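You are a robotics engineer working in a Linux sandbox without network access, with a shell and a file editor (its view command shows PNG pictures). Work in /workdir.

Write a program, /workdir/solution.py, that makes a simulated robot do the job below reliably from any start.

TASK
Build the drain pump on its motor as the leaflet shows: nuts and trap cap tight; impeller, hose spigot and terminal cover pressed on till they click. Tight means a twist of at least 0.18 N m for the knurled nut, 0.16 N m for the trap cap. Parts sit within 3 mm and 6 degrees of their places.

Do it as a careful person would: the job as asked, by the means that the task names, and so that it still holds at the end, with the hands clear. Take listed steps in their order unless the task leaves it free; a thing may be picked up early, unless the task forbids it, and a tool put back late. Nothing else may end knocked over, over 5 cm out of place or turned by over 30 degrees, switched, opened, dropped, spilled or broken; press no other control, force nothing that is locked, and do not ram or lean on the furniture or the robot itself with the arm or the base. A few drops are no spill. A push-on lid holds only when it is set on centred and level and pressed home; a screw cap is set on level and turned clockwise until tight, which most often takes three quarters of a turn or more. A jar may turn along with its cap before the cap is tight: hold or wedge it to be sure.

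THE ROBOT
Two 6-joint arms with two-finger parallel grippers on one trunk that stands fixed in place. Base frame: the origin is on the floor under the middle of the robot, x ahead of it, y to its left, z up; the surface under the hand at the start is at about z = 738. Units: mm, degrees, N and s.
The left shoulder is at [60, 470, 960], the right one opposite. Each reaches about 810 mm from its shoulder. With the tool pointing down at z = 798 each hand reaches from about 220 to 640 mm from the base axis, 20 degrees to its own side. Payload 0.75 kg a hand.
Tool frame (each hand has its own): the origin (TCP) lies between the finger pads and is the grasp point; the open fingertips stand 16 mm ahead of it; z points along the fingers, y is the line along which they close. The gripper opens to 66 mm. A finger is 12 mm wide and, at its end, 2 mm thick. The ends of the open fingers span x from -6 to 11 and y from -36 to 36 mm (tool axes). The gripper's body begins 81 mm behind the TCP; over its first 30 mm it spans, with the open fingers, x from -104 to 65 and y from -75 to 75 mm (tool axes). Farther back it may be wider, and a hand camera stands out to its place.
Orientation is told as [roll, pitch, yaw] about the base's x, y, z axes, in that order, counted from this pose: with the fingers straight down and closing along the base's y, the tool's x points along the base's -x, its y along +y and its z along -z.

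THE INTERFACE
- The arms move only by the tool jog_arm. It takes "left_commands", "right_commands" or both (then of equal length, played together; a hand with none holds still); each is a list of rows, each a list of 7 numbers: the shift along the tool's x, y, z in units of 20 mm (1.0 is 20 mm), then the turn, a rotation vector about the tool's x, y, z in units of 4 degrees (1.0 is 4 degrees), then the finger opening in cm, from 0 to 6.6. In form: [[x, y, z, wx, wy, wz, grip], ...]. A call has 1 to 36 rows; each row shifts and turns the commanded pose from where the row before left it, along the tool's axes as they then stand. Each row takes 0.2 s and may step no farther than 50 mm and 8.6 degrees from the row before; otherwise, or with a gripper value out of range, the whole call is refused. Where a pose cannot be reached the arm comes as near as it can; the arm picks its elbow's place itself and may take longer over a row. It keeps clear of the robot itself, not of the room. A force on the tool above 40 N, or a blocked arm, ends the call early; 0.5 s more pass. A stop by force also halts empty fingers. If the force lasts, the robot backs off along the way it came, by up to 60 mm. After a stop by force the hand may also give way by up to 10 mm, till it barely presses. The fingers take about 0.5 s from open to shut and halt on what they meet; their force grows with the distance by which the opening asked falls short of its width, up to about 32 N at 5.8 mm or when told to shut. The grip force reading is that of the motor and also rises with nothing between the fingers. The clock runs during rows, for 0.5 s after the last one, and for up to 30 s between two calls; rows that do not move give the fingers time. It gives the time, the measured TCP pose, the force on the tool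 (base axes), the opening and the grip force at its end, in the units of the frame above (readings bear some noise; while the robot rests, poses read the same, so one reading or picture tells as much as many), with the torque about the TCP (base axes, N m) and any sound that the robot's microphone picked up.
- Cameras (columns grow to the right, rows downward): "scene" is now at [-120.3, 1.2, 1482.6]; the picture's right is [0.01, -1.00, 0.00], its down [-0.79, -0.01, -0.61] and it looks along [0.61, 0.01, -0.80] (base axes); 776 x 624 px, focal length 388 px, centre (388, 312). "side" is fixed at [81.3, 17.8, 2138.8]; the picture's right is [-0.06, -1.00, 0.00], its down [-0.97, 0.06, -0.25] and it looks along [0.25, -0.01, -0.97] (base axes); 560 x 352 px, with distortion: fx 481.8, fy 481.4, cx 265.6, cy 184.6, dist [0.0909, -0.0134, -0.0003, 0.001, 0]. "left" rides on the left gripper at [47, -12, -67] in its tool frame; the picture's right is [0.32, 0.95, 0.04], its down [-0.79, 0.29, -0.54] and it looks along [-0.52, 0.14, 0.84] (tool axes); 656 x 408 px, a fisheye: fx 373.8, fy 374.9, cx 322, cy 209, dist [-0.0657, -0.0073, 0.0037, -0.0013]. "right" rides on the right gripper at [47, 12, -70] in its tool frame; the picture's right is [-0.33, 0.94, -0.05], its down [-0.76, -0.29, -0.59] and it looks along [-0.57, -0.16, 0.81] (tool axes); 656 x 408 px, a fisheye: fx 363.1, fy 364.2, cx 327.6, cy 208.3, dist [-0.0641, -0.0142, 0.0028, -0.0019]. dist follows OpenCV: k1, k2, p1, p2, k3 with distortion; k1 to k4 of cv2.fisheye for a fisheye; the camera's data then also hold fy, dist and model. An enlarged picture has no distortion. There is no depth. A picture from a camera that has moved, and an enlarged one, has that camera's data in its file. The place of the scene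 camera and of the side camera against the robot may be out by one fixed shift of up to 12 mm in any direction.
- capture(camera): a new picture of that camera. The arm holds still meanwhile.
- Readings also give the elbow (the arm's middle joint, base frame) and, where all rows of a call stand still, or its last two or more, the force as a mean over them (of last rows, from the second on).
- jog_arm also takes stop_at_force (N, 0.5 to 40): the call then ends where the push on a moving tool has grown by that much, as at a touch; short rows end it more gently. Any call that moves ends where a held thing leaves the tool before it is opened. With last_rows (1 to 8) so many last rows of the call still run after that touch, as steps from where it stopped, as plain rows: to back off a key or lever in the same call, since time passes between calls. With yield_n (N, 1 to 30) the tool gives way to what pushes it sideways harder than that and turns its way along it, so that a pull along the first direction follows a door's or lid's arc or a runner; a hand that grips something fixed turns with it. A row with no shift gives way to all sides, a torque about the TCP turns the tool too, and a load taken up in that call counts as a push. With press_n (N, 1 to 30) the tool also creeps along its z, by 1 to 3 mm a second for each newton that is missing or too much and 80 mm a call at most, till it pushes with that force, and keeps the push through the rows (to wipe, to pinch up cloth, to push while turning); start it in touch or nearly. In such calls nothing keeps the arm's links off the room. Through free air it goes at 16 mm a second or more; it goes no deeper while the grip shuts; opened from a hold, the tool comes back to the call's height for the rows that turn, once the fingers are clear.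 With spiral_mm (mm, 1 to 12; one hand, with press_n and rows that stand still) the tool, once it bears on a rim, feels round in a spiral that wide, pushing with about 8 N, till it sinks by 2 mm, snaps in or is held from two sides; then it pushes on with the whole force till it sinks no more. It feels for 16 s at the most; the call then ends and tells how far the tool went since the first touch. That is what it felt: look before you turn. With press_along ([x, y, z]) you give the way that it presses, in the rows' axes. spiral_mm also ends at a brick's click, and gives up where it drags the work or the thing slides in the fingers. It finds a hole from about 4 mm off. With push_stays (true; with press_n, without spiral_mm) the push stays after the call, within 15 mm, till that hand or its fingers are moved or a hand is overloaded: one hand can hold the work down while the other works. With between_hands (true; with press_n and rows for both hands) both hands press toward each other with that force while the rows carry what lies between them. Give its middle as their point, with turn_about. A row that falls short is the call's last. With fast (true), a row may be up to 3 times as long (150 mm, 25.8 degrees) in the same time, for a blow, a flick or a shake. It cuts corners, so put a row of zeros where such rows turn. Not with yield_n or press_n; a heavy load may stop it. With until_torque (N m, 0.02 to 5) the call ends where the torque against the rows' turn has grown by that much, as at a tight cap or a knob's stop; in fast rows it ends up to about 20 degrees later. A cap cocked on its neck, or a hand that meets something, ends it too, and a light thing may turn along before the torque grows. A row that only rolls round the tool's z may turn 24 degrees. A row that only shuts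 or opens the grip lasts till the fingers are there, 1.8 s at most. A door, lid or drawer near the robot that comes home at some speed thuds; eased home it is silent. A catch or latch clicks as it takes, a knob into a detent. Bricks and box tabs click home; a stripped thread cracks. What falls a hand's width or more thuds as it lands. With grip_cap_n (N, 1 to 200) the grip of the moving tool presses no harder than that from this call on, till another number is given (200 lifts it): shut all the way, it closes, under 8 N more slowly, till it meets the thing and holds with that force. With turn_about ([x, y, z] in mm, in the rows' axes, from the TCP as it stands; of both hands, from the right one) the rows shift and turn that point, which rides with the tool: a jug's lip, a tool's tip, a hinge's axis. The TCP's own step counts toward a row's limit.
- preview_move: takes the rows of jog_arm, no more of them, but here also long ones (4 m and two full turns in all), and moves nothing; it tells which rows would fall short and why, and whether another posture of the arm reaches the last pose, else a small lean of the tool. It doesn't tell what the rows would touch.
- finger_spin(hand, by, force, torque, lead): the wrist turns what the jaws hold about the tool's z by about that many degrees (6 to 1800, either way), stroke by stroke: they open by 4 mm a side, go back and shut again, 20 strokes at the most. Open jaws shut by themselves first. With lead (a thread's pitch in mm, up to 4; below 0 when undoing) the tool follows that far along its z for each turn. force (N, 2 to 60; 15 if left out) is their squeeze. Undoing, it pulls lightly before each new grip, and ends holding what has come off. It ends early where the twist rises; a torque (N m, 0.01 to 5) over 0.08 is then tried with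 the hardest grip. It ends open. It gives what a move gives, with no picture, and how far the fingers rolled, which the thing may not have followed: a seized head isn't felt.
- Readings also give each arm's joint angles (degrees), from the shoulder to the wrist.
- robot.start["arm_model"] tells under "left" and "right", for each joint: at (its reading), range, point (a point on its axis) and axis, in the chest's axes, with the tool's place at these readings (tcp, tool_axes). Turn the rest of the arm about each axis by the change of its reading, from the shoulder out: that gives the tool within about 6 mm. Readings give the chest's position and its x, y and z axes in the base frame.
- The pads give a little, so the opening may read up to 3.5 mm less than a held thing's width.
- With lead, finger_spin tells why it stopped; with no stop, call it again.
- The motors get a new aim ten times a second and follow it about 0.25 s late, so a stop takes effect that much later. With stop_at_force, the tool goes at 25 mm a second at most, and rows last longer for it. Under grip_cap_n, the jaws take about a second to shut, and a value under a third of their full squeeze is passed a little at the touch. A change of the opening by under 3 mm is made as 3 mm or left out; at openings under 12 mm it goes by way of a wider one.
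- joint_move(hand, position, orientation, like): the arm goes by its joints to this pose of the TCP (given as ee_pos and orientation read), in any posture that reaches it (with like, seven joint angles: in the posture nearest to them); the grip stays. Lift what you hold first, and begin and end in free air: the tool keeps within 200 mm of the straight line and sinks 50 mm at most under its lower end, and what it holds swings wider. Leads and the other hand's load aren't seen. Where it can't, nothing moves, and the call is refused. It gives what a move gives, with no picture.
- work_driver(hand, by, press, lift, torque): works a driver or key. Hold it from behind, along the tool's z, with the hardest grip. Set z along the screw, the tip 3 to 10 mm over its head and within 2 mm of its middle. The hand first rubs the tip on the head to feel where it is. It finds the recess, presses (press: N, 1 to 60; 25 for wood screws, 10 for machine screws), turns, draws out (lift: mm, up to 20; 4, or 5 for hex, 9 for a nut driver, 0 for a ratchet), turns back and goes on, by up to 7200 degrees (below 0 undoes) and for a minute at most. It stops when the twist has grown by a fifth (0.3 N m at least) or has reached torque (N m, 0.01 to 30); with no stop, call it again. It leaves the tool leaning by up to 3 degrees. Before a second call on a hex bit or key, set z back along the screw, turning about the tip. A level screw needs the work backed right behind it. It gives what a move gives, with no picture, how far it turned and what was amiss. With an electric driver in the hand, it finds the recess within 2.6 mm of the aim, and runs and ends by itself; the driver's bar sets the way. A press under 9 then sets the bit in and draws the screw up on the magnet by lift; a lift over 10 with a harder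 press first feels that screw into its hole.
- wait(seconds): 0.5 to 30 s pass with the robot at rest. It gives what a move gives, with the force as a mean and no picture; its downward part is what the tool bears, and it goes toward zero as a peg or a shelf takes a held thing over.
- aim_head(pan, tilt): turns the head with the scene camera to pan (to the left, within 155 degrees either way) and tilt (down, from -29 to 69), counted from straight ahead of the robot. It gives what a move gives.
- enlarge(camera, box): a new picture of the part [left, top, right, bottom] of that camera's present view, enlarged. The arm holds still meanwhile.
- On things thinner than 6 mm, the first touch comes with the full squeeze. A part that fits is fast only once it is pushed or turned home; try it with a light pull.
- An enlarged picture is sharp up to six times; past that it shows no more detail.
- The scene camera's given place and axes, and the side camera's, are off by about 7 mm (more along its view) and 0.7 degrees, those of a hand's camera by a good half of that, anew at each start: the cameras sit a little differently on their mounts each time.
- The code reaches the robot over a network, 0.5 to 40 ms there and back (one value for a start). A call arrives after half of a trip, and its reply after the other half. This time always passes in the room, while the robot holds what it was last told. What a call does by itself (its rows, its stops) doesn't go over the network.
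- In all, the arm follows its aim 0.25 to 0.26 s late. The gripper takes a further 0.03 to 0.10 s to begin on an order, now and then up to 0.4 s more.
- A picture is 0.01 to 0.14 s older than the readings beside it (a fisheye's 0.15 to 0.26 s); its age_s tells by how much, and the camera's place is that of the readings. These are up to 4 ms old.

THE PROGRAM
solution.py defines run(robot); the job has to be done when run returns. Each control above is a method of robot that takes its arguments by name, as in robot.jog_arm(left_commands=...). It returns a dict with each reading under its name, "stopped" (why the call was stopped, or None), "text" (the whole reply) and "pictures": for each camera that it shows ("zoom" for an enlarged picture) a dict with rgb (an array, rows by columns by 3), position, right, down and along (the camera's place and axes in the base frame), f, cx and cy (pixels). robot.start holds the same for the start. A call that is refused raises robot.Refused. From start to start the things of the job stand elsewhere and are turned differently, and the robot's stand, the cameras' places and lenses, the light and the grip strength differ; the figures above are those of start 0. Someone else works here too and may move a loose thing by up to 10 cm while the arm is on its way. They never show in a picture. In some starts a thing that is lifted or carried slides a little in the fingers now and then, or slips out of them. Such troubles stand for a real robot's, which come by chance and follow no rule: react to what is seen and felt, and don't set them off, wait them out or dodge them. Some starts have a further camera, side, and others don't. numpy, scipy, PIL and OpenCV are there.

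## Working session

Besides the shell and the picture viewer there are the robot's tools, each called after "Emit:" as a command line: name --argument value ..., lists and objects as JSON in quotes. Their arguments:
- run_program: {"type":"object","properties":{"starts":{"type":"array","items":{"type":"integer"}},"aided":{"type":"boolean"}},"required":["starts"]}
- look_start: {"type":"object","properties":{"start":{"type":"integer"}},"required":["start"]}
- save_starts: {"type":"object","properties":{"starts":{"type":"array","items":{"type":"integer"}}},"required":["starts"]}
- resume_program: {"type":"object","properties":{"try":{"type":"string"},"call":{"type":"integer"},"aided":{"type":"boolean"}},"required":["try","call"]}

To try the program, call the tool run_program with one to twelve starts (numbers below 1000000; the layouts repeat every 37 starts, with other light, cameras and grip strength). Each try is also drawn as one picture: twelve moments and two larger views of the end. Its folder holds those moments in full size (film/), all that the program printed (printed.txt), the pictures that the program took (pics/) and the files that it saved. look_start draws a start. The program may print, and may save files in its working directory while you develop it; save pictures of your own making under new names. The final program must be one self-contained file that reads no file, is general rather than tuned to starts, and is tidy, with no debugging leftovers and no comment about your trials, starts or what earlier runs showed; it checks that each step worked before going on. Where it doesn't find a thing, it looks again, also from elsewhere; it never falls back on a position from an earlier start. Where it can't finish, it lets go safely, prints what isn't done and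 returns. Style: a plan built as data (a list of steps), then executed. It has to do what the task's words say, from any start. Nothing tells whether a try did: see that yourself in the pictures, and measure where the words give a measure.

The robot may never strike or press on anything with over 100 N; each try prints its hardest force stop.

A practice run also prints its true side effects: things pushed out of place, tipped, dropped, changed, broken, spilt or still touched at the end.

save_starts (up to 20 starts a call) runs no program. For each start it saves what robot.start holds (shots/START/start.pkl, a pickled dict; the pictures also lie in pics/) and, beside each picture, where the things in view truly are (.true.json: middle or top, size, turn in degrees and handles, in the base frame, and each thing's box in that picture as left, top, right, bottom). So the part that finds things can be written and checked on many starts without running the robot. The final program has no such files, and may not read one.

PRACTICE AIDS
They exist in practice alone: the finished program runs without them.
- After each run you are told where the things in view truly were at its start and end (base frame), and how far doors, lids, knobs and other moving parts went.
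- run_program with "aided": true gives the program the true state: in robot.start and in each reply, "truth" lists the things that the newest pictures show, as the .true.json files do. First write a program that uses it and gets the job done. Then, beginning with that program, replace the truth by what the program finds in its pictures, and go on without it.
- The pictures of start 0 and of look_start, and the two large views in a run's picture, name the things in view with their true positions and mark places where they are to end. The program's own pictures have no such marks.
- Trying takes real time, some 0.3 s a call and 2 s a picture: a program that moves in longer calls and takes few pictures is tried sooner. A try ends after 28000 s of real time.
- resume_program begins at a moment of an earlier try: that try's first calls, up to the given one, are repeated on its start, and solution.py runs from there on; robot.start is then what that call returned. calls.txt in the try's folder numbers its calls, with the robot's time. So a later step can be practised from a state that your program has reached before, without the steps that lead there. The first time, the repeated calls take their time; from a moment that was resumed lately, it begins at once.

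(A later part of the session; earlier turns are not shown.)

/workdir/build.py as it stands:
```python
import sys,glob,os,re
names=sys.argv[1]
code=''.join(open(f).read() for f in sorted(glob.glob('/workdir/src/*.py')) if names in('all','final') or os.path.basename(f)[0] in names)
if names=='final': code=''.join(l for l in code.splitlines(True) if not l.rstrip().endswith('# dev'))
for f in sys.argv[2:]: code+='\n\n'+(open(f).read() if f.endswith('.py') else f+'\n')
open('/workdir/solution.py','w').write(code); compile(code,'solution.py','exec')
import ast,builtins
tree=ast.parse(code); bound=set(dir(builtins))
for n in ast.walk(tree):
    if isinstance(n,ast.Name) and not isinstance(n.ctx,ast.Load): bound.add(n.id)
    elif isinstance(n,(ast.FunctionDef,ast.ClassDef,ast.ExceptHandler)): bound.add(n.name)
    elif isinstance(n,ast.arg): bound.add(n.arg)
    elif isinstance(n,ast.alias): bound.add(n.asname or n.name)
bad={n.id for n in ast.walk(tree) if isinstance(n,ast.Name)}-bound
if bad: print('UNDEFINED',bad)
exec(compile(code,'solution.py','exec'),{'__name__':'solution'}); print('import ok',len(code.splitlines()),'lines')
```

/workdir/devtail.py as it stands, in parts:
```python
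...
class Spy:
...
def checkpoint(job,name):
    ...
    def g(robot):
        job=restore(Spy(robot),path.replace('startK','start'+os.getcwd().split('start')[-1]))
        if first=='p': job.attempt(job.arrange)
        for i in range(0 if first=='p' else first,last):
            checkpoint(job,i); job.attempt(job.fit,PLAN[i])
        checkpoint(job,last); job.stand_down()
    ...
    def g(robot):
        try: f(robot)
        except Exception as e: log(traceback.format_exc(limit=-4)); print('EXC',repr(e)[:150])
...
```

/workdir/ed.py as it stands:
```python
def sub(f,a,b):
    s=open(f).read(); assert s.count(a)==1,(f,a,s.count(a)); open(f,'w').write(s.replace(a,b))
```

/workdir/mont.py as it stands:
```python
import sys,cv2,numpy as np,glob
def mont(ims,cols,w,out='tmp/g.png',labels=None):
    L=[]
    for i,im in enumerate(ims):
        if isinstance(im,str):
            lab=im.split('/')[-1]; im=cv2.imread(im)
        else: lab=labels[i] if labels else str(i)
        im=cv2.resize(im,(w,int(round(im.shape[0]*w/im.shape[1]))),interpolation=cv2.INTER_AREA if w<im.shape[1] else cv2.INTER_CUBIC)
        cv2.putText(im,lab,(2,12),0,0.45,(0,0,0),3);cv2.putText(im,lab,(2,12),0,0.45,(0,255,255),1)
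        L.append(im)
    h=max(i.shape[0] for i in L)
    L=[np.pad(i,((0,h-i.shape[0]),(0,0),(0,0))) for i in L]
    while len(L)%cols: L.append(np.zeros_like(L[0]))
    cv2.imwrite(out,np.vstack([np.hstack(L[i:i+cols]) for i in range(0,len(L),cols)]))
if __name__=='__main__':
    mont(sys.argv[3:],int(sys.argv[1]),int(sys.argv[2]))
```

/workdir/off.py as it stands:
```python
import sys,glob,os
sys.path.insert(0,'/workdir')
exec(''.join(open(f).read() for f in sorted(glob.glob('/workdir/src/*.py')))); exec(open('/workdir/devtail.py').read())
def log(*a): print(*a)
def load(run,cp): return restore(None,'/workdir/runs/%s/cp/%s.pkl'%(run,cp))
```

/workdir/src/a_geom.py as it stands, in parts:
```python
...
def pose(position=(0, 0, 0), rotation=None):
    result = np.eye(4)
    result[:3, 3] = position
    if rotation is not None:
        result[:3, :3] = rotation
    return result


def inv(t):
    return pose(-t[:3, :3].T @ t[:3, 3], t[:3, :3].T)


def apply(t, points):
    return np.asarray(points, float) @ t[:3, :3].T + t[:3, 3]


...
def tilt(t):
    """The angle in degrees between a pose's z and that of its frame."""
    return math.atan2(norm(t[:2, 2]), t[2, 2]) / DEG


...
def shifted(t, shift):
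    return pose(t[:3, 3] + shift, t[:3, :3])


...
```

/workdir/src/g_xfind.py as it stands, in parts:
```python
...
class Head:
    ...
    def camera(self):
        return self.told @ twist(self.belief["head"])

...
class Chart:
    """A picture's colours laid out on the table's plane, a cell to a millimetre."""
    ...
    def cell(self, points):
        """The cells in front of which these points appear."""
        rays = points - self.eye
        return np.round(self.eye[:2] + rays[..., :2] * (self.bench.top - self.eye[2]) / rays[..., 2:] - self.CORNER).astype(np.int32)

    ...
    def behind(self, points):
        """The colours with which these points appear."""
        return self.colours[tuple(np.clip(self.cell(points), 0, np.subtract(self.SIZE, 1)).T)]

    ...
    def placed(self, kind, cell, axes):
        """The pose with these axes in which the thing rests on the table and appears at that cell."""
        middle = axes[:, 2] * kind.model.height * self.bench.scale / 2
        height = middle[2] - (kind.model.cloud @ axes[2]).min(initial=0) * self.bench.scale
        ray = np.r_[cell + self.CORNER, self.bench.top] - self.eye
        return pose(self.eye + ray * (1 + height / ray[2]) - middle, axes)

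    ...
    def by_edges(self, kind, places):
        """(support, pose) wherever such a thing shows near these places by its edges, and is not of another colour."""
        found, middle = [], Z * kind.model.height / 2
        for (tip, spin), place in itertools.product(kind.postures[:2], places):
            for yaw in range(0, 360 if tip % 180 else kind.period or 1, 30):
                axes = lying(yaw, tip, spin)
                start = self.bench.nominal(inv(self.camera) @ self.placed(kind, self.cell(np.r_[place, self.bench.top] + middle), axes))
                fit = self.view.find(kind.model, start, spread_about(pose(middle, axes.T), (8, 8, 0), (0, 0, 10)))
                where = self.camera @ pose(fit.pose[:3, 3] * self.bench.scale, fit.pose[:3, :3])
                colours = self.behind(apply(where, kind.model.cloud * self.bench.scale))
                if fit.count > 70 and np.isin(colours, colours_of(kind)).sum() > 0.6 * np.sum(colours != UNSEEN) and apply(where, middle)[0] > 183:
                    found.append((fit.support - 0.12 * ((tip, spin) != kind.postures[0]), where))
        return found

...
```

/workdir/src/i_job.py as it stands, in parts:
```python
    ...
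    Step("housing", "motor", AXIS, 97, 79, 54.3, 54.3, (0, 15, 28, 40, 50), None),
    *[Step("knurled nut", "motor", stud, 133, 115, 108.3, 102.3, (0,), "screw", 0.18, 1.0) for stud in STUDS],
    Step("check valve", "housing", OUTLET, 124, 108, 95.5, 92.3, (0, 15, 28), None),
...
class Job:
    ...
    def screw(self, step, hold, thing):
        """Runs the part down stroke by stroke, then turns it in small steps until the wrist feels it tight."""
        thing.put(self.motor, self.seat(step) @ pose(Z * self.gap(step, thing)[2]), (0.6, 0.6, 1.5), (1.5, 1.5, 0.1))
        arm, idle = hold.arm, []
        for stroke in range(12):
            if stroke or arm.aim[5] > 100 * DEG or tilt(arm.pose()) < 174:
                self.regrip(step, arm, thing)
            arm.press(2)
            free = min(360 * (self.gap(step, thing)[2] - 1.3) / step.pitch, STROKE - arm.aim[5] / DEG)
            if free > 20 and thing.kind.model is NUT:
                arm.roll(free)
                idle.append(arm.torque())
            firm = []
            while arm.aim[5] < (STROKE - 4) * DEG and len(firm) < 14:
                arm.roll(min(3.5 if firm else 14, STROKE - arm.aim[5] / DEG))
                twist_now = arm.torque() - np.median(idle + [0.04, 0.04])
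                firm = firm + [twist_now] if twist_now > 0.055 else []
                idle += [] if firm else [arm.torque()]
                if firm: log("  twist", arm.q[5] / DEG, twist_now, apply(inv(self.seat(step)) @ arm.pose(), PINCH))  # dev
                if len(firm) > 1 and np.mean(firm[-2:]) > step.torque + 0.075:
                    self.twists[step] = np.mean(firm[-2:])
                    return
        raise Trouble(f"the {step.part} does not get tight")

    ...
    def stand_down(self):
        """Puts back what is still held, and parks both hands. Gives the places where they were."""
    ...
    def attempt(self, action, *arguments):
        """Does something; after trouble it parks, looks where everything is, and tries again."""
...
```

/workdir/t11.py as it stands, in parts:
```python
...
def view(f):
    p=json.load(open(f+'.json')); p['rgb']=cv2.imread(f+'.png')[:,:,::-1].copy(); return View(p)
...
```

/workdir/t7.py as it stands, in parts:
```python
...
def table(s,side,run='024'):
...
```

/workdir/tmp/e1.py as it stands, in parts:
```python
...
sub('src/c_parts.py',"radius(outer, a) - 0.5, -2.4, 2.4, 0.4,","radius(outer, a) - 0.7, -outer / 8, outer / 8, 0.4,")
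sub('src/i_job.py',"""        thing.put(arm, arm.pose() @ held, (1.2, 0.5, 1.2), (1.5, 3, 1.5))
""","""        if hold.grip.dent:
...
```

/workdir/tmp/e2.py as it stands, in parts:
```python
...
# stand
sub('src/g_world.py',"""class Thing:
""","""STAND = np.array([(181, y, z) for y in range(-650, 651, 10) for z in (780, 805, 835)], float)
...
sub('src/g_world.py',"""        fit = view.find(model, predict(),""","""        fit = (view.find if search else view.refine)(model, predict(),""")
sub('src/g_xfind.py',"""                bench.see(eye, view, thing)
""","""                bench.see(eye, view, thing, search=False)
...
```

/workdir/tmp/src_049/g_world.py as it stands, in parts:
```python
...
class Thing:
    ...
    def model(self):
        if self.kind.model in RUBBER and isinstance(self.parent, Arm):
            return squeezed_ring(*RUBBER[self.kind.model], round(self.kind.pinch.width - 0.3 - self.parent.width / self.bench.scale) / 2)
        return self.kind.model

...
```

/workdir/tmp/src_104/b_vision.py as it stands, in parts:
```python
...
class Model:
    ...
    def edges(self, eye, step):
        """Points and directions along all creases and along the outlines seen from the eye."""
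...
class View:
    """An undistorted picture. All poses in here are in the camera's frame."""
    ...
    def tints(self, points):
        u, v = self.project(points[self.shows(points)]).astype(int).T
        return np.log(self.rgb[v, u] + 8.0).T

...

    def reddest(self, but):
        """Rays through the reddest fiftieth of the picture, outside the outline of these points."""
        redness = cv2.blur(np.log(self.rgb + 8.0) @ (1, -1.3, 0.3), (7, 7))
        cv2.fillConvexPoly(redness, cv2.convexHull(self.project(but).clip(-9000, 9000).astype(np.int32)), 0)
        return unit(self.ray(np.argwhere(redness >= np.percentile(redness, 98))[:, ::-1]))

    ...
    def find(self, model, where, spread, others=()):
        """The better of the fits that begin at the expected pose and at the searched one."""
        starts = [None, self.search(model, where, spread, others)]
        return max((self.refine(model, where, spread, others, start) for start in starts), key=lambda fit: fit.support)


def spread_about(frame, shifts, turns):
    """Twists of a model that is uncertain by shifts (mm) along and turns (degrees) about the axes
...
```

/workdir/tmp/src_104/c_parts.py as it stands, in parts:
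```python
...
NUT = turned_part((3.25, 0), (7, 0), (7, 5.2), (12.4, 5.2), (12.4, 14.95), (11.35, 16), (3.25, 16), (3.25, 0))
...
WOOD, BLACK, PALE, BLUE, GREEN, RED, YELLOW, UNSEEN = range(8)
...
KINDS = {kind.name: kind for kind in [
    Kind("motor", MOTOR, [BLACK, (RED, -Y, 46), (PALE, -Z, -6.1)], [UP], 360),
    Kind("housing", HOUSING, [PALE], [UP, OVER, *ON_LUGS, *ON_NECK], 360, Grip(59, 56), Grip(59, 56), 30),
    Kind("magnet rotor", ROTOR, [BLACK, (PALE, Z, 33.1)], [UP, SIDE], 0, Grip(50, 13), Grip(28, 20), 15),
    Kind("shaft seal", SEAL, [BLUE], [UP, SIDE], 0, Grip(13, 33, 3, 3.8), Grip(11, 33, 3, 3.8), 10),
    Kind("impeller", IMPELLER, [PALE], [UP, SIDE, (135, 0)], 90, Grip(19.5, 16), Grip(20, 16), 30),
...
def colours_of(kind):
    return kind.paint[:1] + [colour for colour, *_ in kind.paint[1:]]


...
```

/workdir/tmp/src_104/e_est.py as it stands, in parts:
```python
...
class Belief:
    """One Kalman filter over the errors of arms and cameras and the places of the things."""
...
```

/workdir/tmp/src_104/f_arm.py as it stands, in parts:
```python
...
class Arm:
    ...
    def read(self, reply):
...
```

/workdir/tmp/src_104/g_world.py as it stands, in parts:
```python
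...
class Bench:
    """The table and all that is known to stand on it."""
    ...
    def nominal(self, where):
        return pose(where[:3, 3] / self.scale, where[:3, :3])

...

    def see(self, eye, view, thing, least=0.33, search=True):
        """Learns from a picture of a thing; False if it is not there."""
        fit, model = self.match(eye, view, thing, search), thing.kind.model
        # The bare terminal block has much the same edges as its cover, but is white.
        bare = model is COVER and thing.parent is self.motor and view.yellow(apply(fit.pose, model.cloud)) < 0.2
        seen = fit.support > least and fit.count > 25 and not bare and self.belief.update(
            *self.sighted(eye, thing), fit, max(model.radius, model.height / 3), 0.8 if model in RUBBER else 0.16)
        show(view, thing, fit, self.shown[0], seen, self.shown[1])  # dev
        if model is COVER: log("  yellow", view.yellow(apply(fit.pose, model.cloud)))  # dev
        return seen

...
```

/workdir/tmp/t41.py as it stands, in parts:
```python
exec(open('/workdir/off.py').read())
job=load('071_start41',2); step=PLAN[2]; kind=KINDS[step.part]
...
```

```bash
cd /workdir && cat > t_sh.py <<'EOF'
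exec(open('/workdir/off.py').read())
import json
from PIL import Image
def pic(f):
    d=json.load(open(f+'.json')); d['rgb']=np.array(Image.open(f+'.png').convert('RGB')); return View(d)
v=pic('runs/104_start32/pics/126_zoom')
print(v.rgb[250:330:4,380:500:8,0])
b=Bench(Belief()); cam=shifted(v.told,6*X)
c=Chart(b,v,cam)
K=KINDS['knurled nut']; middle=Z*8
for place in itertools.product((185,193),range(160,221,20)):
    axes=np.eye(3)
    start=b.nominal(inv(cam)@c.placed(K,c.cell(np.r_[place,b.top]+middle),axes))
    fit=v.find(NUT,start,spread_about(pose(middle,axes.T),(8,8,0),(0,0,10)))
    where=cam@fit.pose; col=c.behind(apply(where,NUT.cloud))
    print(place,round(fit.support,2),fit.count,where[:3,3],np.bincount(col,minlength=8))
im=(255*(v.rgb[200:360,340:540]/255.)**.4).astype(np.uint8)
Image.fromarray(cv2.resize(im,None,fx=3,fy=3)).save('tmp/g.png')
EOF
python t_sh.py
```

```text
[[ 6  5  7  8  7 10  7  9  8 10  8  7  6  8  8]
 [ 7  9  6  6  8  5  7  7  9  4  5  7  6  8  8]
 [ 2  6  6  7  1  2  4  4  4  1  5  5  9  4  6]
 [ 2  6  4  0  0  1  2  0  3  0  4  6  6 11  6]
 [ 5 15 11 13  5  3  2  0  2  4  5 13 13 17 13]
 [22 19 19 18  4  2  4  3  3  5  5 19 19 18 21]
 [22 18 21 22  4  1  0  3  3  0  8 11 20 24 27]
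 [20 25 21 19  6  0  1  0  0  2  6 11 22 19 22]
 [25 26 27 20  5  0  5  1  7  1  0  7 23 23 26]
 [22 22 25 21  6  0  6  2  0  5  3 11 25 28 28]
 [25 24 23 20  8  0  1  6 12  4  1 12 28 30 33]
 [26 23 24 26 11  1  5  3 12  2  4 18 29 30 33]
 [33 34 32 30 19  4  3  2  3  2  0 22 34 33 38]
 [36 37 36 32 24  3  8  2  4  2 12 30 38 41 41]
 [38 41 35 37 29  8  3  4  5  8 19 36 41 44 47]
 [39 40 37 36 27 15  1  7 10 15 23 34 43 43 45]
 [41 44 42 42 39 28 14  9 10 15 25 33 38 41 44]
 [52 53 46 49 44 41 34 25 19 25 34 44 48 51 53]
 [63 66 55 61 57 59 58 47 44 45 51 59 67 68 69]
 [75 74 67 76 69 77 71 68 64 63 66 69 74 75 76]]
(185, 160) 0.14 77 [190.02 181.94 738.  ] [ 7 75  0  0  0  4  0 19]
(185, 180) 0.15 77 [189.23 180.91 738.  ] [ 5 74  0  0  0  3  0 23]
(185, 200) 0.18 77 [189.13 181.43 738.  ] [ 5 75  0  0  0  2  0 23]
(185, 220) 0.13 76 [188.19 181.8  738.  ] [ 2 75  0  0  0  1  0 27]
(193, 160) 0.16 77 [190.08 181.84 738.  ] [ 7 76  0  0  0  3  0 19]
(193, 180) 0.16 77 [189.51 181.71 738.  ] [ 7 74  0  0  0  2  0 22]
(193, 200) 0.13 77 [189.71 182.03 738.  ] [ 7 75  0  0  0  3  0 20]
(193, 220) 0.15 77 [189.73 182.04 738.  ] [ 7 75  0  0  0  3  0 20]
```

View /workdir/tmp/g.png

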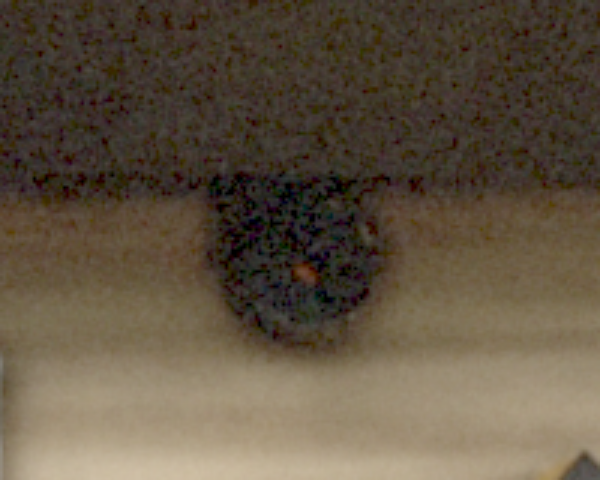

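```bash
cd /workdir && python - <<'EOF'
import glob,re
rows=[]
for f in sorted(glob.glob('runs/101_start*/log.txt'))+sorted(glob.glob('runs/087_start*/log.txt')):
    cur=[]
    for l in open(f):
        if ' twist ' in l: cur.append(float(l.split()[4]))
        elif cur and ('seated' in l):
            rows.append((f[5:17],cur[-4:])); cur=[]
for r in rows: print(r)
EOF
cat src/h_plan.py | sed -n 1,130p
```

```text
('101_start114', [0.22, 0.21, 0.29, 0.31])
('101_start114', [0.18, 0.23, 0.24, 0.33])
('101_start114', [0.44, 0.48])
('101_start114', [0.14, 0.21, 0.21, 0.29])
('101_start115', [0.19, 0.2, 0.25, 0.33])
('101_start115', [0.19, 0.19, 0.26, 0.32])
('101_start115', [0.16, 0.23, 0.23, 0.32])
('101_start115', [0.13, 0.18, 0.23, 0.29])
('101_start116', [0.18, 0.12, 0.39, 0.36])
('101_start116', [0.25, 0.25, 0.4, 0.47])
('101_start116', [0.15, 0.24, 0.26, 0.32])
('101_start116', [0.09, 0.2, 0.2, 0.29])
('101_start117', [0.18, 0.22, 0.27, 0.37])
('101_start117', [0.15, 0.14, 0.29, 0.23])
('101_start117', [0.19, 0.23, 0.27, 0.3])
('101_start117', [0.14, 0.22, 0.24, 0.27])
('101_start118', [0.06, 0.08, 0.24, 0.29])
('101_start118', [0.19, 0.18, 0.24, 0.36])
('101_start118', [0.21, 0.22, 0.25, 0.26])
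('101_start118', [0.1, 0.16, 0.23, 0.28])
('101_start120', [0.2, 0.23, 0.23, 0.33])
('101_start120', [0.09, 0.14, 0.22, 0.31])
('101_start120', [0.1, 0.21, 0.23, 0.33])
('101_start120', [0.17, 0.2, 0.24, 0.28])
('087_start131', [0.24, 0.2, 0.28, 0.34])
('087_start131', [0.06, 0.21, 0.27, 0.25])
('087_start131', [0.12, 0.21, 0.26, 0.25])
('087_start131', [0.13, 0.23, 0.24, 0.3])
('087_start61/', [0.19, 0.17, 0.22, 0.29])
('087_start61/', [0.06, 0.15, 0.25, 0.28])
('087_start61/', [0.18, 0.18, 0.26, 0.29])
('087_start61/', [0.18, 0.17, 0.22, 0.26])
('087_start63/', [0.14, 0.21, 0.29, 0.26])
('087_start63/', [0.1, 0.12, 0.33, 0.3])
('087_start63/', [0.1, 0.23, 0.24, 0.27])
('087_start63/', [0.08, 0.2, 0.23, 0.29])
('087_start96/', [0.15, 0.17, 0.28, 0.27])
('087_start96/', [0.24, 0.25, 0.22, 0.3])
('087_start96/', [0.06, 0.16, 0.24, 0.29])
('087_start96/', [0.14, 0.21, 0.25, 0.29])
('087_start97/', [0.25, 0.21, 0.24, 0.29])
('087_start97/', [0.1, 0.21, 0.25, 0.28])
('087_start97/', [0.26, 0.23, 0.24, 0.28])
('087_start97/', [0.18, 0.19, 0.26, 0.27])


# ---------------------------------------------------------------- choosing holds and ways

Hold = namedtuple("Hold", "arm lean yaw grip")
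Pull = namedtuple("Pull", "cost hold post stage goal swept in_the_way")
YAWS = range(0, 360, 15)
UPRIGHT_REACH, POST_GRIP, FACE_GRIP = 562, Grip(69, 13.8), Grip(4, 8, 3, 3, 80, 27)
PLATE = np.array(list(itertools.product(np.linspace(-75, 75, 11), np.linspace(-105, 80, 13), [0])))
LEANS = (0, 15, 28, 34, 40, 46, 52)
CARRY_LEANS = (*LEANS, 62, 75, 90, 105, 118, 128, 134, 140, 146, 160, 180, -40, -90, -140)


class Planner:
    def __init__(self, bench, arms):
        self.bench, self.arms, self.tried = bench, arms, []

    def grasp(self, hold):
        """The tool's pose in the frame of the part that it holds."""
        grip, side, scale = hold.grip, hold.arm.sign, self.bench.scale
        axes = rot(-X * side * grip.cant * DEG) @ rot(-Y * hold.lean * DEG) @ FINGERS_DOWN
        pinch = pose((grip.out * scale, side * grip.aside * scale, (grip.height - 6) * scale + 6), axes)
        return upright((0, 0, 0), hold.yaw * DEG) @ pinch @ pose(-PINCH - grip.ahead * X)

    def width(self, kind, hold):
        return self.bench.scale * (36 if kind.model is COVER and 45 < hold.yaw % 180 < 135 else hold.grip.width)

    def effort(self, arm, tool, opening, obstacles):
        """How awkward this pose is for the arm; infinite where it is out of reach or blocked."""
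        wrist = tool[:3, 3] - HAND_LENGTH * tool[:3, 2] - arm.shoulder
        span = max(norm(wrist), norm(wrist + 30 * Z))
        if tool[2, 2] > -0.5 or abs(tool[2, 1]) > 0.55 or not 150 < span < 594:
            return math.inf
        q = inverse(tool, arm.shoulder) - arm.zeros()
        if (q < JOINT_LOW + JOINT_MARGIN).any() or (q > JOINT_HIGH - JOINT_MARGIN).any() or q[4] < 15 * DEG or abs(q[3]) > 110 * DEG:
            return math.inf
        room = min(hand_room(apply(inv(tool), obstacles), opening), apply(tool, HAND_CORNERS)[:, 2].min() - self.bench.top)
        if tool[0, 3] < 340 and room > 0:
            # The robot keeps its hands off its own stand by its readings, not by their true place.
            spare = hand_room(apply(inv(forward(q, arm.shoulder) @ inv(arm.pose(q)) @ tool), STAND), Arm.WIDE)
            room = min(room, max(spare - 8, 1.5 + spare / 12))
        if room < 1.5 or apply(tool, 14 * Z)[2] - abs(tool[2, 1]) * opening / 2 < self.bench.top + 1:
            return math.inf
        return 30 / room + max(0, span - 560) / 25 + (q[5] / 2) ** 4 + 3 * (1 + tool[2, 2]) + 6 * abs(tool[2, 1]) + 0.15 / q[4] ** 2

    def holds(self, kind, where, grip, leans, obstacles, yaws=None):
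        """All ways of holding a part at this pose, with their efforts."""
        obstacles = obstacles[np.hypot(*(obstacles - where[:3, 3])[:, :2].T) < 260]
        yaws = yaws or (YAWS[::6] if kind.model is COVER else YAWS)
        options = {}
        arms = [arm for arm in self.arms if norm((where[:3, 3] - arm.shoulder)[:2]) < 790]
        leans = [lean for lean in leans if abs(abs(lean) + grip.cant - tilt(where)) < 60]
        for arm, lean, yaw in itertools.product(arms, leans, yaws):
            hold = Hold(arm, lean, yaw, grip)
            tool = where @ self.grasp(hold)
            effort = self.effort(arm, tool, min(self.width(kind, hold) + 8, Arm.WIDE), obstacles)
            if effort < math.inf:
                # A grip that has been tried before at this place did not get the part away.
                options[hold] = effort + sum((0.4 + 1.3 * tool[:3, 1] @ old[:3, 1]) ** 2 for old in self.tried if norm((tool - old)[:3, 3]) < 20)
        return options

    @staticmethod
    def matches(first, second, period=0):
        """(effort, hold, hold) for the best way of going from each first hold to a second one."""
        def key(hold):
            return hold.arm, hold.lean, hold.yaw % period if period else 0, round(hold.grip.cant / 90), hold.grip.out

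        best = {key(hold): hold for hold in sorted(second, key=second.get, reverse=True)}
        return [(effort + second[best[key(hold)]], hold, best[key(hold)]) for hold, effort in first.items() if key(hold) in best]

    def spots(self, thing, obstacles):
        """Free places on the table: the roomiest in each zone of the arms' reach, and many more."""
        grid = self.bench.ground[(np.abs(self.bench.ground - (425, 0)) < (175, 500)).all(1)]
        room = cKDTree(obstacles[:, :2]).query(grid)[0] - max(thing.kind.model.radius, 22) * self.bench.scale
        for other in self.bench.things:
            if other is not thing:
                outline = cv2.convexHull(other.cloud()[:, :2].astype(np.float32))
                near = np.flatnonzero(np.hypot(*(grid - other.middle()[:2]).T) < other.kind.model.radius)
                room[[i for i in near if cv2.pointPolygonTest(outline, tuple(grid[i]), False) > 0]] = 0
        merit = np.minimum(room, 60) - 0.03 * np.hypot(*(grid - thing.middle()[:2]).T)
        far = [np.hypot(*(grid - arm.shoulder[:2]).T) for arm in self.arms]
        found = {}
        for (own, other), (near, reach) in itertools.product((far, far[::-1]), [(560, 560), (560, 650), (560, 700), (650, 650), (470, 2000)]):
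            fits = np.flatnonzero((own < near) & (own > 330) & (other < reach) & (room > 14))
            if len(fits):
                found[fits[merit[fits].argmax()]] = True
        more = []
        for i in np.argsort(np.maximum(*far) - 4 * np.minimum(room, 35)):
            if room[i] > 8 and len(more) < 45 and np.hypot(*(grid[more] - grid[i]).T).min(initial=99) > 40:
                more.append(i)
        return grid[list(found)], grid[more]

    def resting(self, thing, spot, axes):
        where = pose((*spot, 0), axes) @ pose(-Z * thing.kind.model.height / 2)
        return shifted(where, Z * (self.bench.top - thing.cloud(where)[:, 2].min()))

    def carry_holds(self, kind, where, obstacles):
        """All ways of holding a part at this pose to move it over the table."""
        holds = self.holds(kind, where, kind.waist, (*LEANS, -40) if kind.model is HOUSING else CARRY_LEANS, obstacles)
        if kind.model is HOUSING and tilt(where) > 20:
            # Overturned, the housing covers its collar, but its lugs stand out.
            for way in (1, -1):
                leans, yaws = [-way * lean for lean in CARRY_LEANS if lean > 60], [heading(way * np.array(stud)) / DEG for stud in STUDS]
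                holds.update(self.holds(kind, where, Grip(42, 21.2, out=60 * way), leans, obstacles, yaws))
        if kind.model is COVER:
            askew = self.holds(kind, where, kind.waist, LEANS, obstacles, [*YAWS[1::6], *YAWS[5::6]])
            holds.update({hold: effort + 4.5 for hold, effort in askew.items()})
        if where[0, 3] < 215 and 20 < kind.waist.height < 30:
            # Right by the stand, the fingers only have room below its edge.
            holds.update(self.holds(kind, where, kind.waist._replace(height=13), CARRY_LEANS, obstacles))
        if kind.model is GASKET and tilt(where) > 50:
            return self.holds(kind, where, FACE_GRIP, (0,), obstacles) or holds
        return holds

    def first_hop(self, thing, remaining, keep_out=None):
        """The first of the fewest moves over the table after which the part stands well.
        remaining(pose) is the effort left from such a pose. Gives the hold, and the pose and hold to set it down."""
        kind, obstacles = thing.kind, self.bench.obstacles(thing)
        picks, period = self.carry_holds(kind, thing.pose(), obstacles), kind.period
        best, more = self.spots(thing, obstacles if keep_out is None else np.vstack([obstacles, keep_out]))
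        standing = [rot(Z * yaw * DEG) for yaw in range(0, period or 1, 30)]
        # The ring is set down aslant, and then falls flat.
        halfway = {HOUSING: (YAWS[::3], [OVER, *ON_LUGS]), GASKET: (YAWS[::3], [(55, 0)])}.get(kind.model, (YAWS[3::6], [SIDE]))
        halfway = [lying(yaw, *posture) for yaw, posture in itertools.product(*halfway) if tilt(thing.pose()) > 20]
        stops, efforts = [], []
        for spots, postures in ((best, standing), (more, standing), (best, halfway)) if picks else ():
            for spot, axes in itertools.product(spots, postures):
                where = self.resting(thing, spot, axes)
                stops.append((where, {hold: effort for hold, effort in self.carry_holds(kind, where, obstacles).items() if effort < 8}))
                efforts.append(remaining(where) if tilt(axes) < 20 or keep_out is not None else 30 if kind.model is GASKET else math.inf)
```

```bash
cd /workdir && cat > e105.py <<'EOF'
from ed import sub
sub('src/b_vision.py','''    def reddest(self, but):''','''    def darkness(self, points, aside):
        """By how much these points appear darker than what lies to both sides of them, as a logarithm."""
        inner, *outer = (np.median(np.r_[self.tints(points + way * aside)[0], 5 * (way == 0)]) for way in (0, -1, 1))
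        return min(outer) - inner

    def reddest(self, but):''')
sub('src/g_world.py','''    def see(self, eye, view, thing, least=0.33, search=True):''','''    def silhouette(self, view, camera, model, fit):
        """Further support for a fit in the shadow of the robot's stand, where a dark thing shows hardly any edges."""
        shaded = apply(camera, self.scale * apply(fit.pose, Z * model.height / 2))[0] < 208
        return 0.35 * (shaded and view.darkness(apply(fit.pose, model.cloud), (2 * model.radius + 4) * camera[1, :3]) > 0.5)

    def see(self, eye, view, thing, least=0.33, search=True):''')
sub('src/g_world.py','''        seen = fit.support > least and fit.count > 25 and not bare''','''        support = fit.support + thing.loose * self.silhouette(view, eye.camera(), model, fit)
        seen = support > least and fit.count > 25 and not bare''')
sub('src/g_xfind.py','''                if fit.count > 70 and np.isin(colours, colours_of(kind)).sum() > 0.6 * np.sum(colours != UNSEEN) and apply(where, middle)[0] > 183:
                    found.append((fit.support - 0.12 * ((tip, spin) != kind.postures[0]), where))''','''                dark = self.bench.silhouette(self.view, self.camera, kind.model, fit)
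                whole = fit.count > 50 if dark else fit.count > 70 and apply(where, middle)[0] > 183
                if whole and np.isin(colours, colours_of(kind)).sum() > 0.6 * np.sum(colours != UNSEEN):
                    found.append((fit.support + dark - 0.12 * ((tip, spin) != kind.postures[0]), where))''')
sub('src/g_xfind.py','''wherever such a thing shows near these places by its edges, and is not''','''wherever such a thing shows near these places by its edges or its silhouette, and is not''')
sub('src/i_job.py','''if len(firm) > 1 and np.mean(firm[-2:]) > step.torque + 0.075:''','''if len(firm) > 1 and np.mean(firm[-2:]) > step.torque + 0.075 and min(firm[-2:]) > step.torque + 0.03:''')
EOF
python e105.py && cat > t_sh.py <<'EOF'
exec(open('/workdir/off.py').read())
import json
from PIL import Image
def pic(f):
    d=json.load(open(f+'.json')); d['rgb']=np.array(Image.open(f+'.png').convert('RGB')); return View(d)
for f in sorted(glob.glob('runs/104_start*/pics/*_zoom.json')+glob.glob('runs/101_start*/pics/*_zoom.json')):
    d=json.load(open(f)); p=d['position']
    y=[y for y in (380,130,-130,-380) if abs(p[1]-y)<14]
    if not(y and abs(p[0]-280)<14 and abs(p[2]-1008)<18 and d['along'][2]<-0.95 and d['cy']>400): continue
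    v=pic(f[:-5]); b=Bench(Belief()); cam=v.told; c=Chart(b,v,cam); y=y[0]
    out=[]
    for K in (KINDS['knurled nut'],):
        s=c.by_edges(K,list(itertools.product((193,215),range(y-140,y+141,20))))
        out+=[(K.name[:5],round(a,2),w[:2,3].round(),round(tilt(w))) for a,w in sorted(s,key=lambda f:-f[0])[:2]]
    print(f[5:-10],y,out,flush=True)
EOF
timeout 200 python t_sh.py
```

```text
104_start27/pics/506 380 [('knurl', np.float64(0.51), array([196., 263.]), 90), ('knurl', np.float64(0.5), array([196., 264.]), 90)]
104_start27/pics/510 130 [('knurl', np.float64(0.36), array([189.,  38.]), 90), ('knurl', np.float64(0.33), array([189.,  38.]), 90)]
104_start27/pics/516 -130 [('knurl', np.float64(0.35), array([203., -26.]), 90), ('knurl', np.float64(0.35), array([203., -26.]), 90)]
104_start27/pics/520 -380 [('knurl', np.float64(0.28), array([ 198., -281.]), 90), ('knurl', np.float64(0.28), array([ 201., -284.]), 90)]
104_start32/pics/1060 380 [('knurl', np.float64(0.14), array([227., 243.]), 90), ('knurl', np.float64(0.09), array([235., 222.]), 90)]
104_start32/pics/1064 130 [('knurl', np.float64(0.54), array([186., 180.]), 0), ('knurl', np.float64(0.52), array([186., 180.]), 0)]
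104_start32/pics/1070 -130 [('knurl', np.float64(0.07), array([ 213., -225.]), 0), ('knurl', np.float64(0.07), array([ 213., -200.]), 0)]
104_start32/pics/1074 -380 [('knurl', np.float64(-0.05), array([ 182., -511.]), 90), ('knurl', np.float64(-0.05), array([ 202., -519.]), 90)]
104_start32/pics/1160 380 [('knurl', np.float64(0.13), array([227., 244.]), 90), ('knurl', np.float64(0.13), array([217., 228.]), 90)]
104_start32/pics/1165 130 [('knurl', np.float64(0.54), array([186., 180.]), 0), ('knurl', np.float64(0.52), array([184., 181.]), 0)]
104_start32/pics/1171 -130 [('knurl', np.float64(0.08), array([ 210., -207.]), 0), ('knurl', np.float64(0.08), array([ 214., -254.]), 0)]
104_start32/pics/1175 -380 [('knurl', np.float64(0.06), array([ 197., -421.]), 0), ('knurl', np.float64(-0.02), array([ 204., -404.]), 90)]
104_start32/pics/121 380 [('knurl', np.float64(0.16), array([236., 224.]), 90), ('knurl', np.float64(0.15), array([217., 227.]), 90)]
104_start32/pics/1261 380 [('knurl', np.float64(0.15), array([216., 227.]), 90), ('knurl', np.float64(0.14), array([248., 240.]), 90)]
104_start32/pics/1265 130 [('knurl', np.float64(0.55), array([187., 181.]), 0), ('knurl', np.float64(0.51), array([186., 180.]), 0)]
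104_start32/pics/126 130 [('knurl', np.float64(0.51), array([184., 182.]), 0), ('knurl', np.float64(0.5), array([185., 182.]), 0)]
104_start32/pics/1272 -130 [('knurl', np.float64(0.08), array([ 210., -205.]), 0), ('knurl', np.float64(0.07), array([ 214., -254.]), 0)]
104_start32/pics/1276 -380 [('knurl', np.float64(0.0), array([ 190., -410.]), 90), ('knurl', np.float64(-0.03), array([ 204., -401.]), 90)]
104_start32/pics/133 -130 [('knurl', np.float64(0.06), array([ 212., -223.]), 0), ('knurl', np.float64(0.06), array([ 212., -241.]), 0)]
104_start32/pics/1362 380 [('knurl', np.float64(0.18), array([216., 226.]), 90), ('knurl', np.float64(0.12), array([228., 245.]), 90)]
104_start32/pics/1366 130 [('knurl', np.float64(0.53), array([184., 182.]), 0), ('knurl', np.float64(0.53), array([186., 180.]), 0)]
104_start32/pics/1372 -130 [('knurl', np.float64(0.08), array([ 214., -253.]), 0), ('knurl', np.float64(0.08), array([ 210., -204.]), 0)]
104_start32/pics/1377 -380 [('knurl', np.float64(0.06), array([ 198., -420.]), 0), ('knurl', np.float64(-0.01), array([ 204., -401.]), 90)]
104_start32/pics/137 -380 [('knurl', np.float64(-0.01), array([ 186., -397.]), 90), ('knurl', np.float64(-0.02), array([ 203., -402.]), 90)]
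104_start32/pics/220 380 [('knurl', np.float64(0.16), array([236., 224.]), 90), ('knurl', np.float64(0.11), array([228., 244.]), 90)]
104_start32/pics/224 130 [('knurl', np.float64(0.56), array([185., 181.]), 0), ('knurl', np.float64(0.55), array([185., 181.]), 0)]
104_start32/pics/231 -130 [('knurl', np.float64(0.07), array([ 213., -227.]), 0), ('knurl', np.float64(0.01), array([187., -68.]), 90)]
104_start32/pics/235 -380 [('knurl', np.float64(0.04), array([ 204., -460.]), 0), ('knurl', np.float64(-0.03), array([ 209., -424.]), 90)]
104_start32/pics/542 380 [('knurl', np.float64(0.17), array([236., 225.]), 90), ('knurl', np.float64(0.14), array([226., 241.]), 90)]
104_start32/pics/546 130 [('knurl', np.float64(0.52), array([182., 182.]), 0), ('knurl', np.float64(0.51), array([182., 183.]), 0)]
104_start32/pics/553 -130 [('knurl', np.float64(0.08), array([ 214., -201.]), 0), ('knurl', np.float64(0.08), array([ 214., -252.]), 0)]
104_start32/pics/557 -380 [('knurl', np.float64(0.06), array([ 204., -473.]), 0), ('knurl', np.float64(0.06), array([ 203., -474.]), 0)]
104_start32/pics/767 380 [('knurl', np.float64(0.16), array([216., 227.]), 90), ('knurl', np.float64(0.15), array([217., 227.]), 90)]
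104_start32/pics/771 130 [('knurl', np.float64(0.54), array([184., 184.]), 0), ('knurl', np.float64(0.52), array([184., 184.]), 0)]
104_start32/pics/777 -130 [('knurl', np.float64(0.08), array([ 214., -255.]), 0), ('knurl', np.float64(0.07), array([ 214., -251.]), 0)]
104_start32/pics/781 -380 [('knurl', np.float64(-0.02), array([ 204., -411.]), 90), ('knurl', np.float64(-0.04), array([ 205., -416.]), 90)]
104_start32/pics/958 380 [('knurl', np.float64(0.16), array([237., 225.]), 90), ('knurl', np.float64(0.14), array([216., 226.]), 90)]
104_start32/pics/962 130 [('knurl', np.float64(0.53), array([184., 181.]), 0), ('knurl', np.float64(0.53), array([186., 180.]), 0)]
104_start32/pics/968 -130 [('knurl', np.float64(0.08), array([ 213., -223.]), 0), ('knurl', np.float64(0.07), array([ 214., -196.]), 0)]
```

```bash
cd /workdir && python mont.py 3 1000 runs/104_start27/pics/{506,510,520}_zoom.png && cat > exp34.py <<'EOF'
def experiment(robot):
    job=Job(robot); job.attempt(job.prepare); checkpoint(job,'p')
    job.attempt(job.clear_stand); job.stand_down(); checkpoint(job,'q')
EOF
python build.py all devtail.py exp34.py "run=guarded(spied(experiment))"
```

```text
import ok 2377 lines
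```

View /workdir/tmp/g.png

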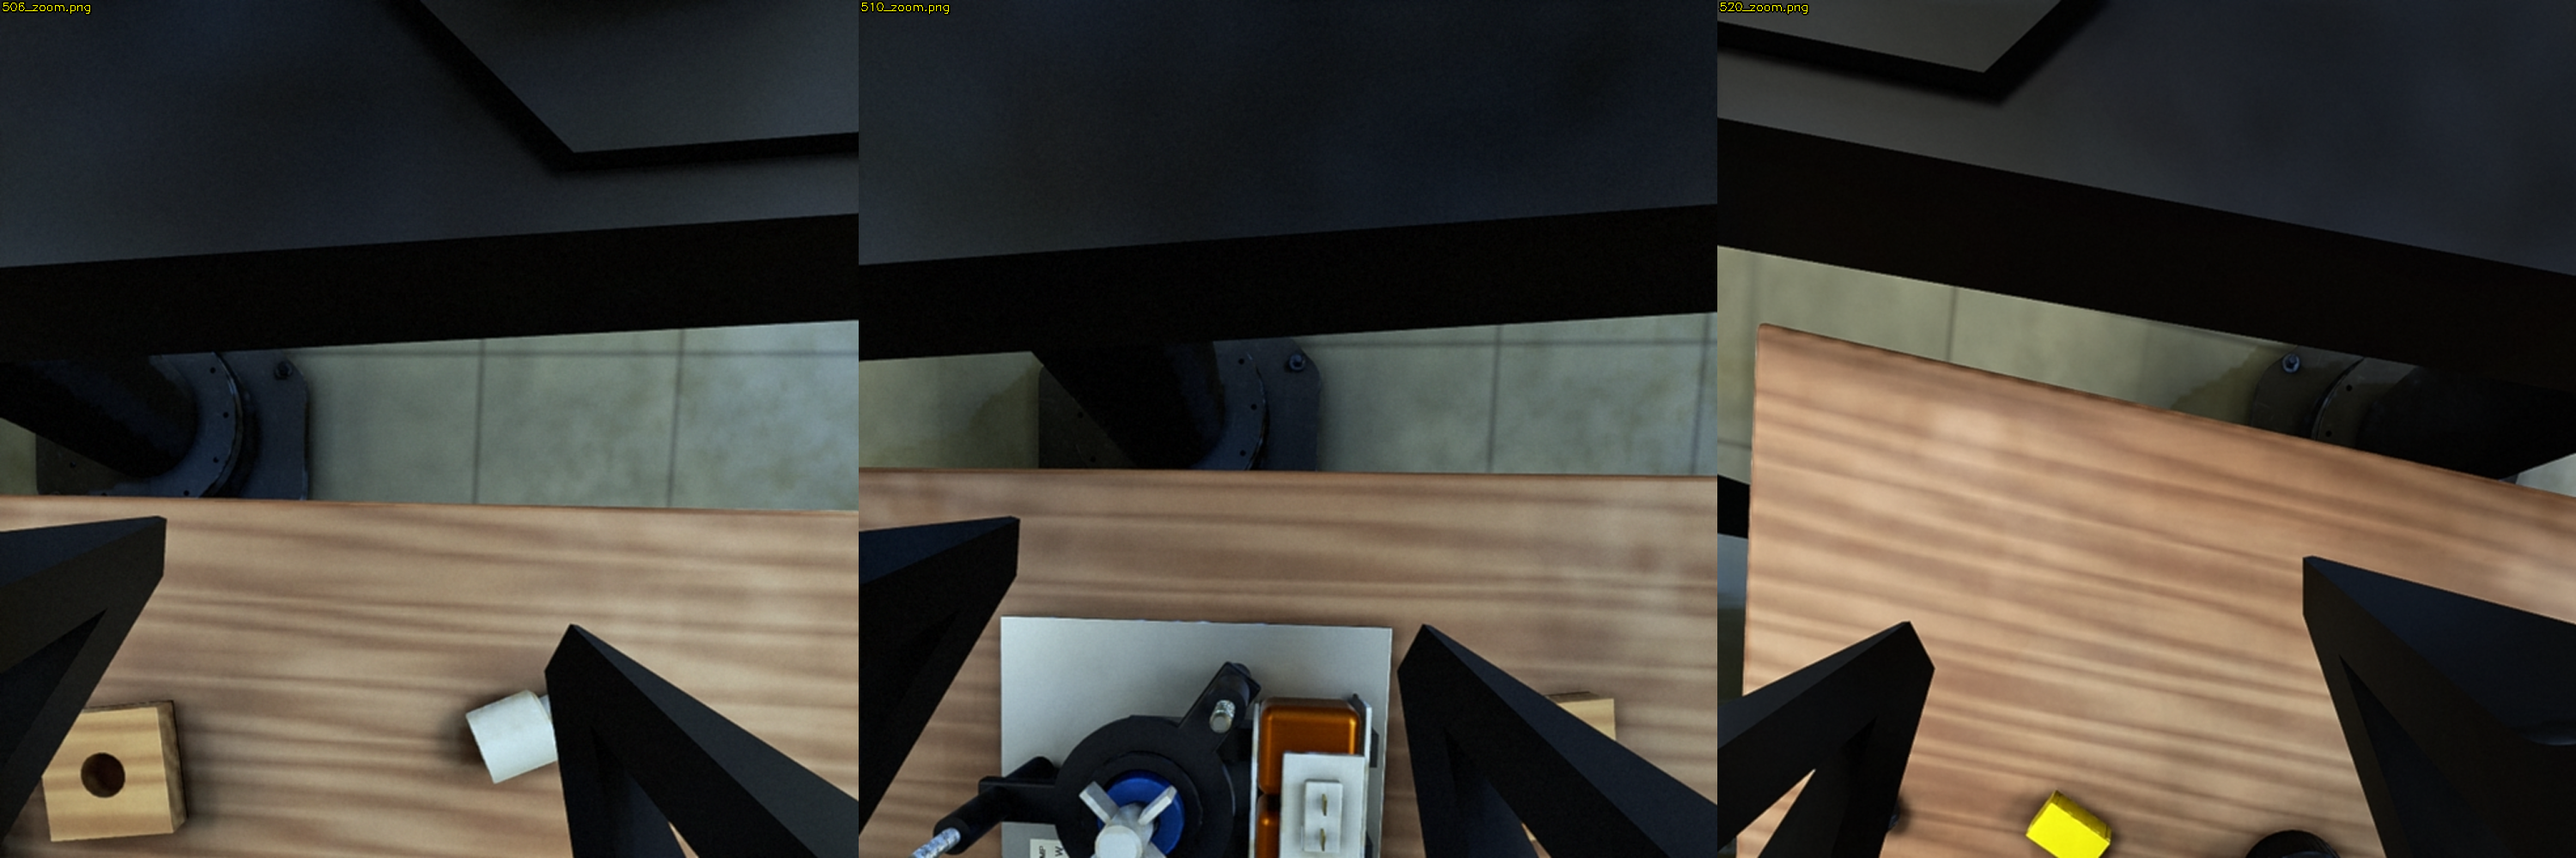

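```bash
cd /workdir && cat > e106.py <<'EOF'
from ed import sub
sub('src/g_xfind.py','''                colours = self.behind(apply(where, kind.model.cloud * self.bench.scale))
                dark = self.bench.silhouette(self.view, self.camera, kind.model, fit)
''','''                colours, in_front = (self.behind(apply(where, kind.model.cloud * self.bench.scale) + X * by) for by in (0, 2 * kind.model.radius + 12))
                # The robot's black pedestal may show between its stand and the table.
                dark = self.bench.silhouette(self.view, self.camera, kind.model, fit) * (np.mean(in_front == WOOD) > 0.4)
''')
EOF
grep -q in_front src/g_xfind.py || python e106.py; timeout 100 python t_sh.py | grep -E "start27| 130 " | cut -c1-120; python build.py all devtail.py exp34.py "run=guarded(spied(experiment))"
```

```text
104_start27/pics/506 380 [('knurl', np.float64(0.35), array([216., 233.]), 90), ('knurl', np.float64(0.35), array([216.,
104_start27/pics/510 130 [('knurl', np.float64(0.36), array([189.,  38.]), 90), ('knurl', np.float64(0.33), array([189.,
104_start27/pics/516 -130 [('knurl', np.float64(0.35), array([203., -26.]), 90), ('knurl', np.float64(0.35), array([203.
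104_start27/pics/520 -380 [('knurl', np.float64(0.28), array([ 198., -281.]), 90), ('knurl', np.float64(0.28), array([ 2
104_start32/pics/1064 130 [('knurl', np.float64(0.54), array([186., 180.]), 0), ('knurl', np.float64(0.52), array([186.,
104_start32/pics/1165 130 [('knurl', np.float64(0.54), array([186., 180.]), 0), ('knurl', np.float64(0.52), array([184.,
104_start32/pics/1265 130 [('knurl', np.float64(0.55), array([187., 181.]), 0), ('knurl', np.float64(0.51), array([186.,
104_start32/pics/126 130 [('knurl', np.float64(0.51), array([184., 182.]), 0), ('knurl', np.float64(0.5), array([185., 1
104_start32/pics/1366 130 [('knurl', np.float64(0.53), array([184., 182.]), 0), ('knurl', np.float64(0.53), array([186.,
import ok 2378 lines
```

Emit:
run_program --starts '[32]'

```text
start 32: the program ran to its end; ended at 278 s after 168 calls; force stops 0; side effects: none; picture: runs/106_start32/film.png
truly, at the start (base frame, mm): 
truly, at the end (base frame, mm):
```

```bash
cd /workdir && cat runs/106_start32/printed.txt; grep -n -A40 "shadow" runs/106_start32/log.txt | cut -c1-190 | tail -50
```

```text
(no output)
```

```bash
cd /workdir && grep -E "nut|take|hop|CHECK|TROUBLE" runs/106_start32/log.txt | cut -c1-170 | tail -50
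```

```text
11 6   see 1 knurled nut ok 0.82 58 [-1.3  0.8  2.  -0.7  0.1  0. ] range -0.27 Bench 928
11 6 found knurled nut 1.76 [ 275.78 -214.36  744.4 ] 0.0
11 6   see 1 knurled nut ok 0.82 52 [-1.1  0.4  0.5  0.3 -0.5 -0. ] range -0.11 Bench 1076
11 6 found knurled nut 1.76 [ 530.53 -202.78  744.34] 0.0
11 6   see 1 knurled nut NO 0.17 54 [ 1.  17.   0.8  0.2 -0.6  0. ] range -0.99 Bench 1324
11 6 found knurled nut 1.16 [563.13 733.36 748.78] 90.0
75 122   see 16 knurled nut ok 0.81 58 [-0.5  0.1  1.  -0.3  0.1  0. ] range -0.13 Bench 928
75 122   see 16 knurled nut ok 0.81 52 [-0.1  0.1  0.3  0.1 -0.3 -0. ] range -0.03 Bench 1077
75 122   see 16 knurled nut NO 0.11 45 [ 0.1  4.4  4.3 -4.6 -0.3  0. ] range -0.3 Bench 1332
90 143   see 18 knurled nut ok 0.82 58 [-0.4  0.1  0.8 -0.5  0.1 -0. ] range -0.1 Bench 928
90 143   see 18 knurled nut ok 0.81 52 [-0.1  0.1  0.2  0.3 -0.4 -0. ] range -0.03 Bench 1076
105 164   see 20 knurled nut ok 0.81 58 [-0.4  0.1  0.8 -0.8  0.  -0. ] range -0.1 Bench 928
105 164   see 20 knurled nut ok 0.81 52 [-0.1  0.1  0.2  0.1 -0.1 -0. ] range -0.02 Bench 1077
116 188   see 22 knurled nut ok 0.79 73 [-0.2  0.1  2.8 -0.3 -0.5  0. ] range -0.94 Bench 307
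116 188   see 22 knurled nut ok 0.83 43 [ 0.3 -0.2  0.   0.8  0.2 -0. ] range 0.06 Bench 424
120 194   see 23 knurled nut ok 0.72 75 [-0.6  0.2  7.6 -0.4 -2.6  0.1] range -2.5 Bench 313
160 265   see 29 knurled nut ok 0.84 75 [ 0.1  0.3  2.2  0.  -0.4 -0. ] range -0.73 Bench 305
164 270 CHECKPOINT p call 164
168 278 CHECKPOINT q call 168
```

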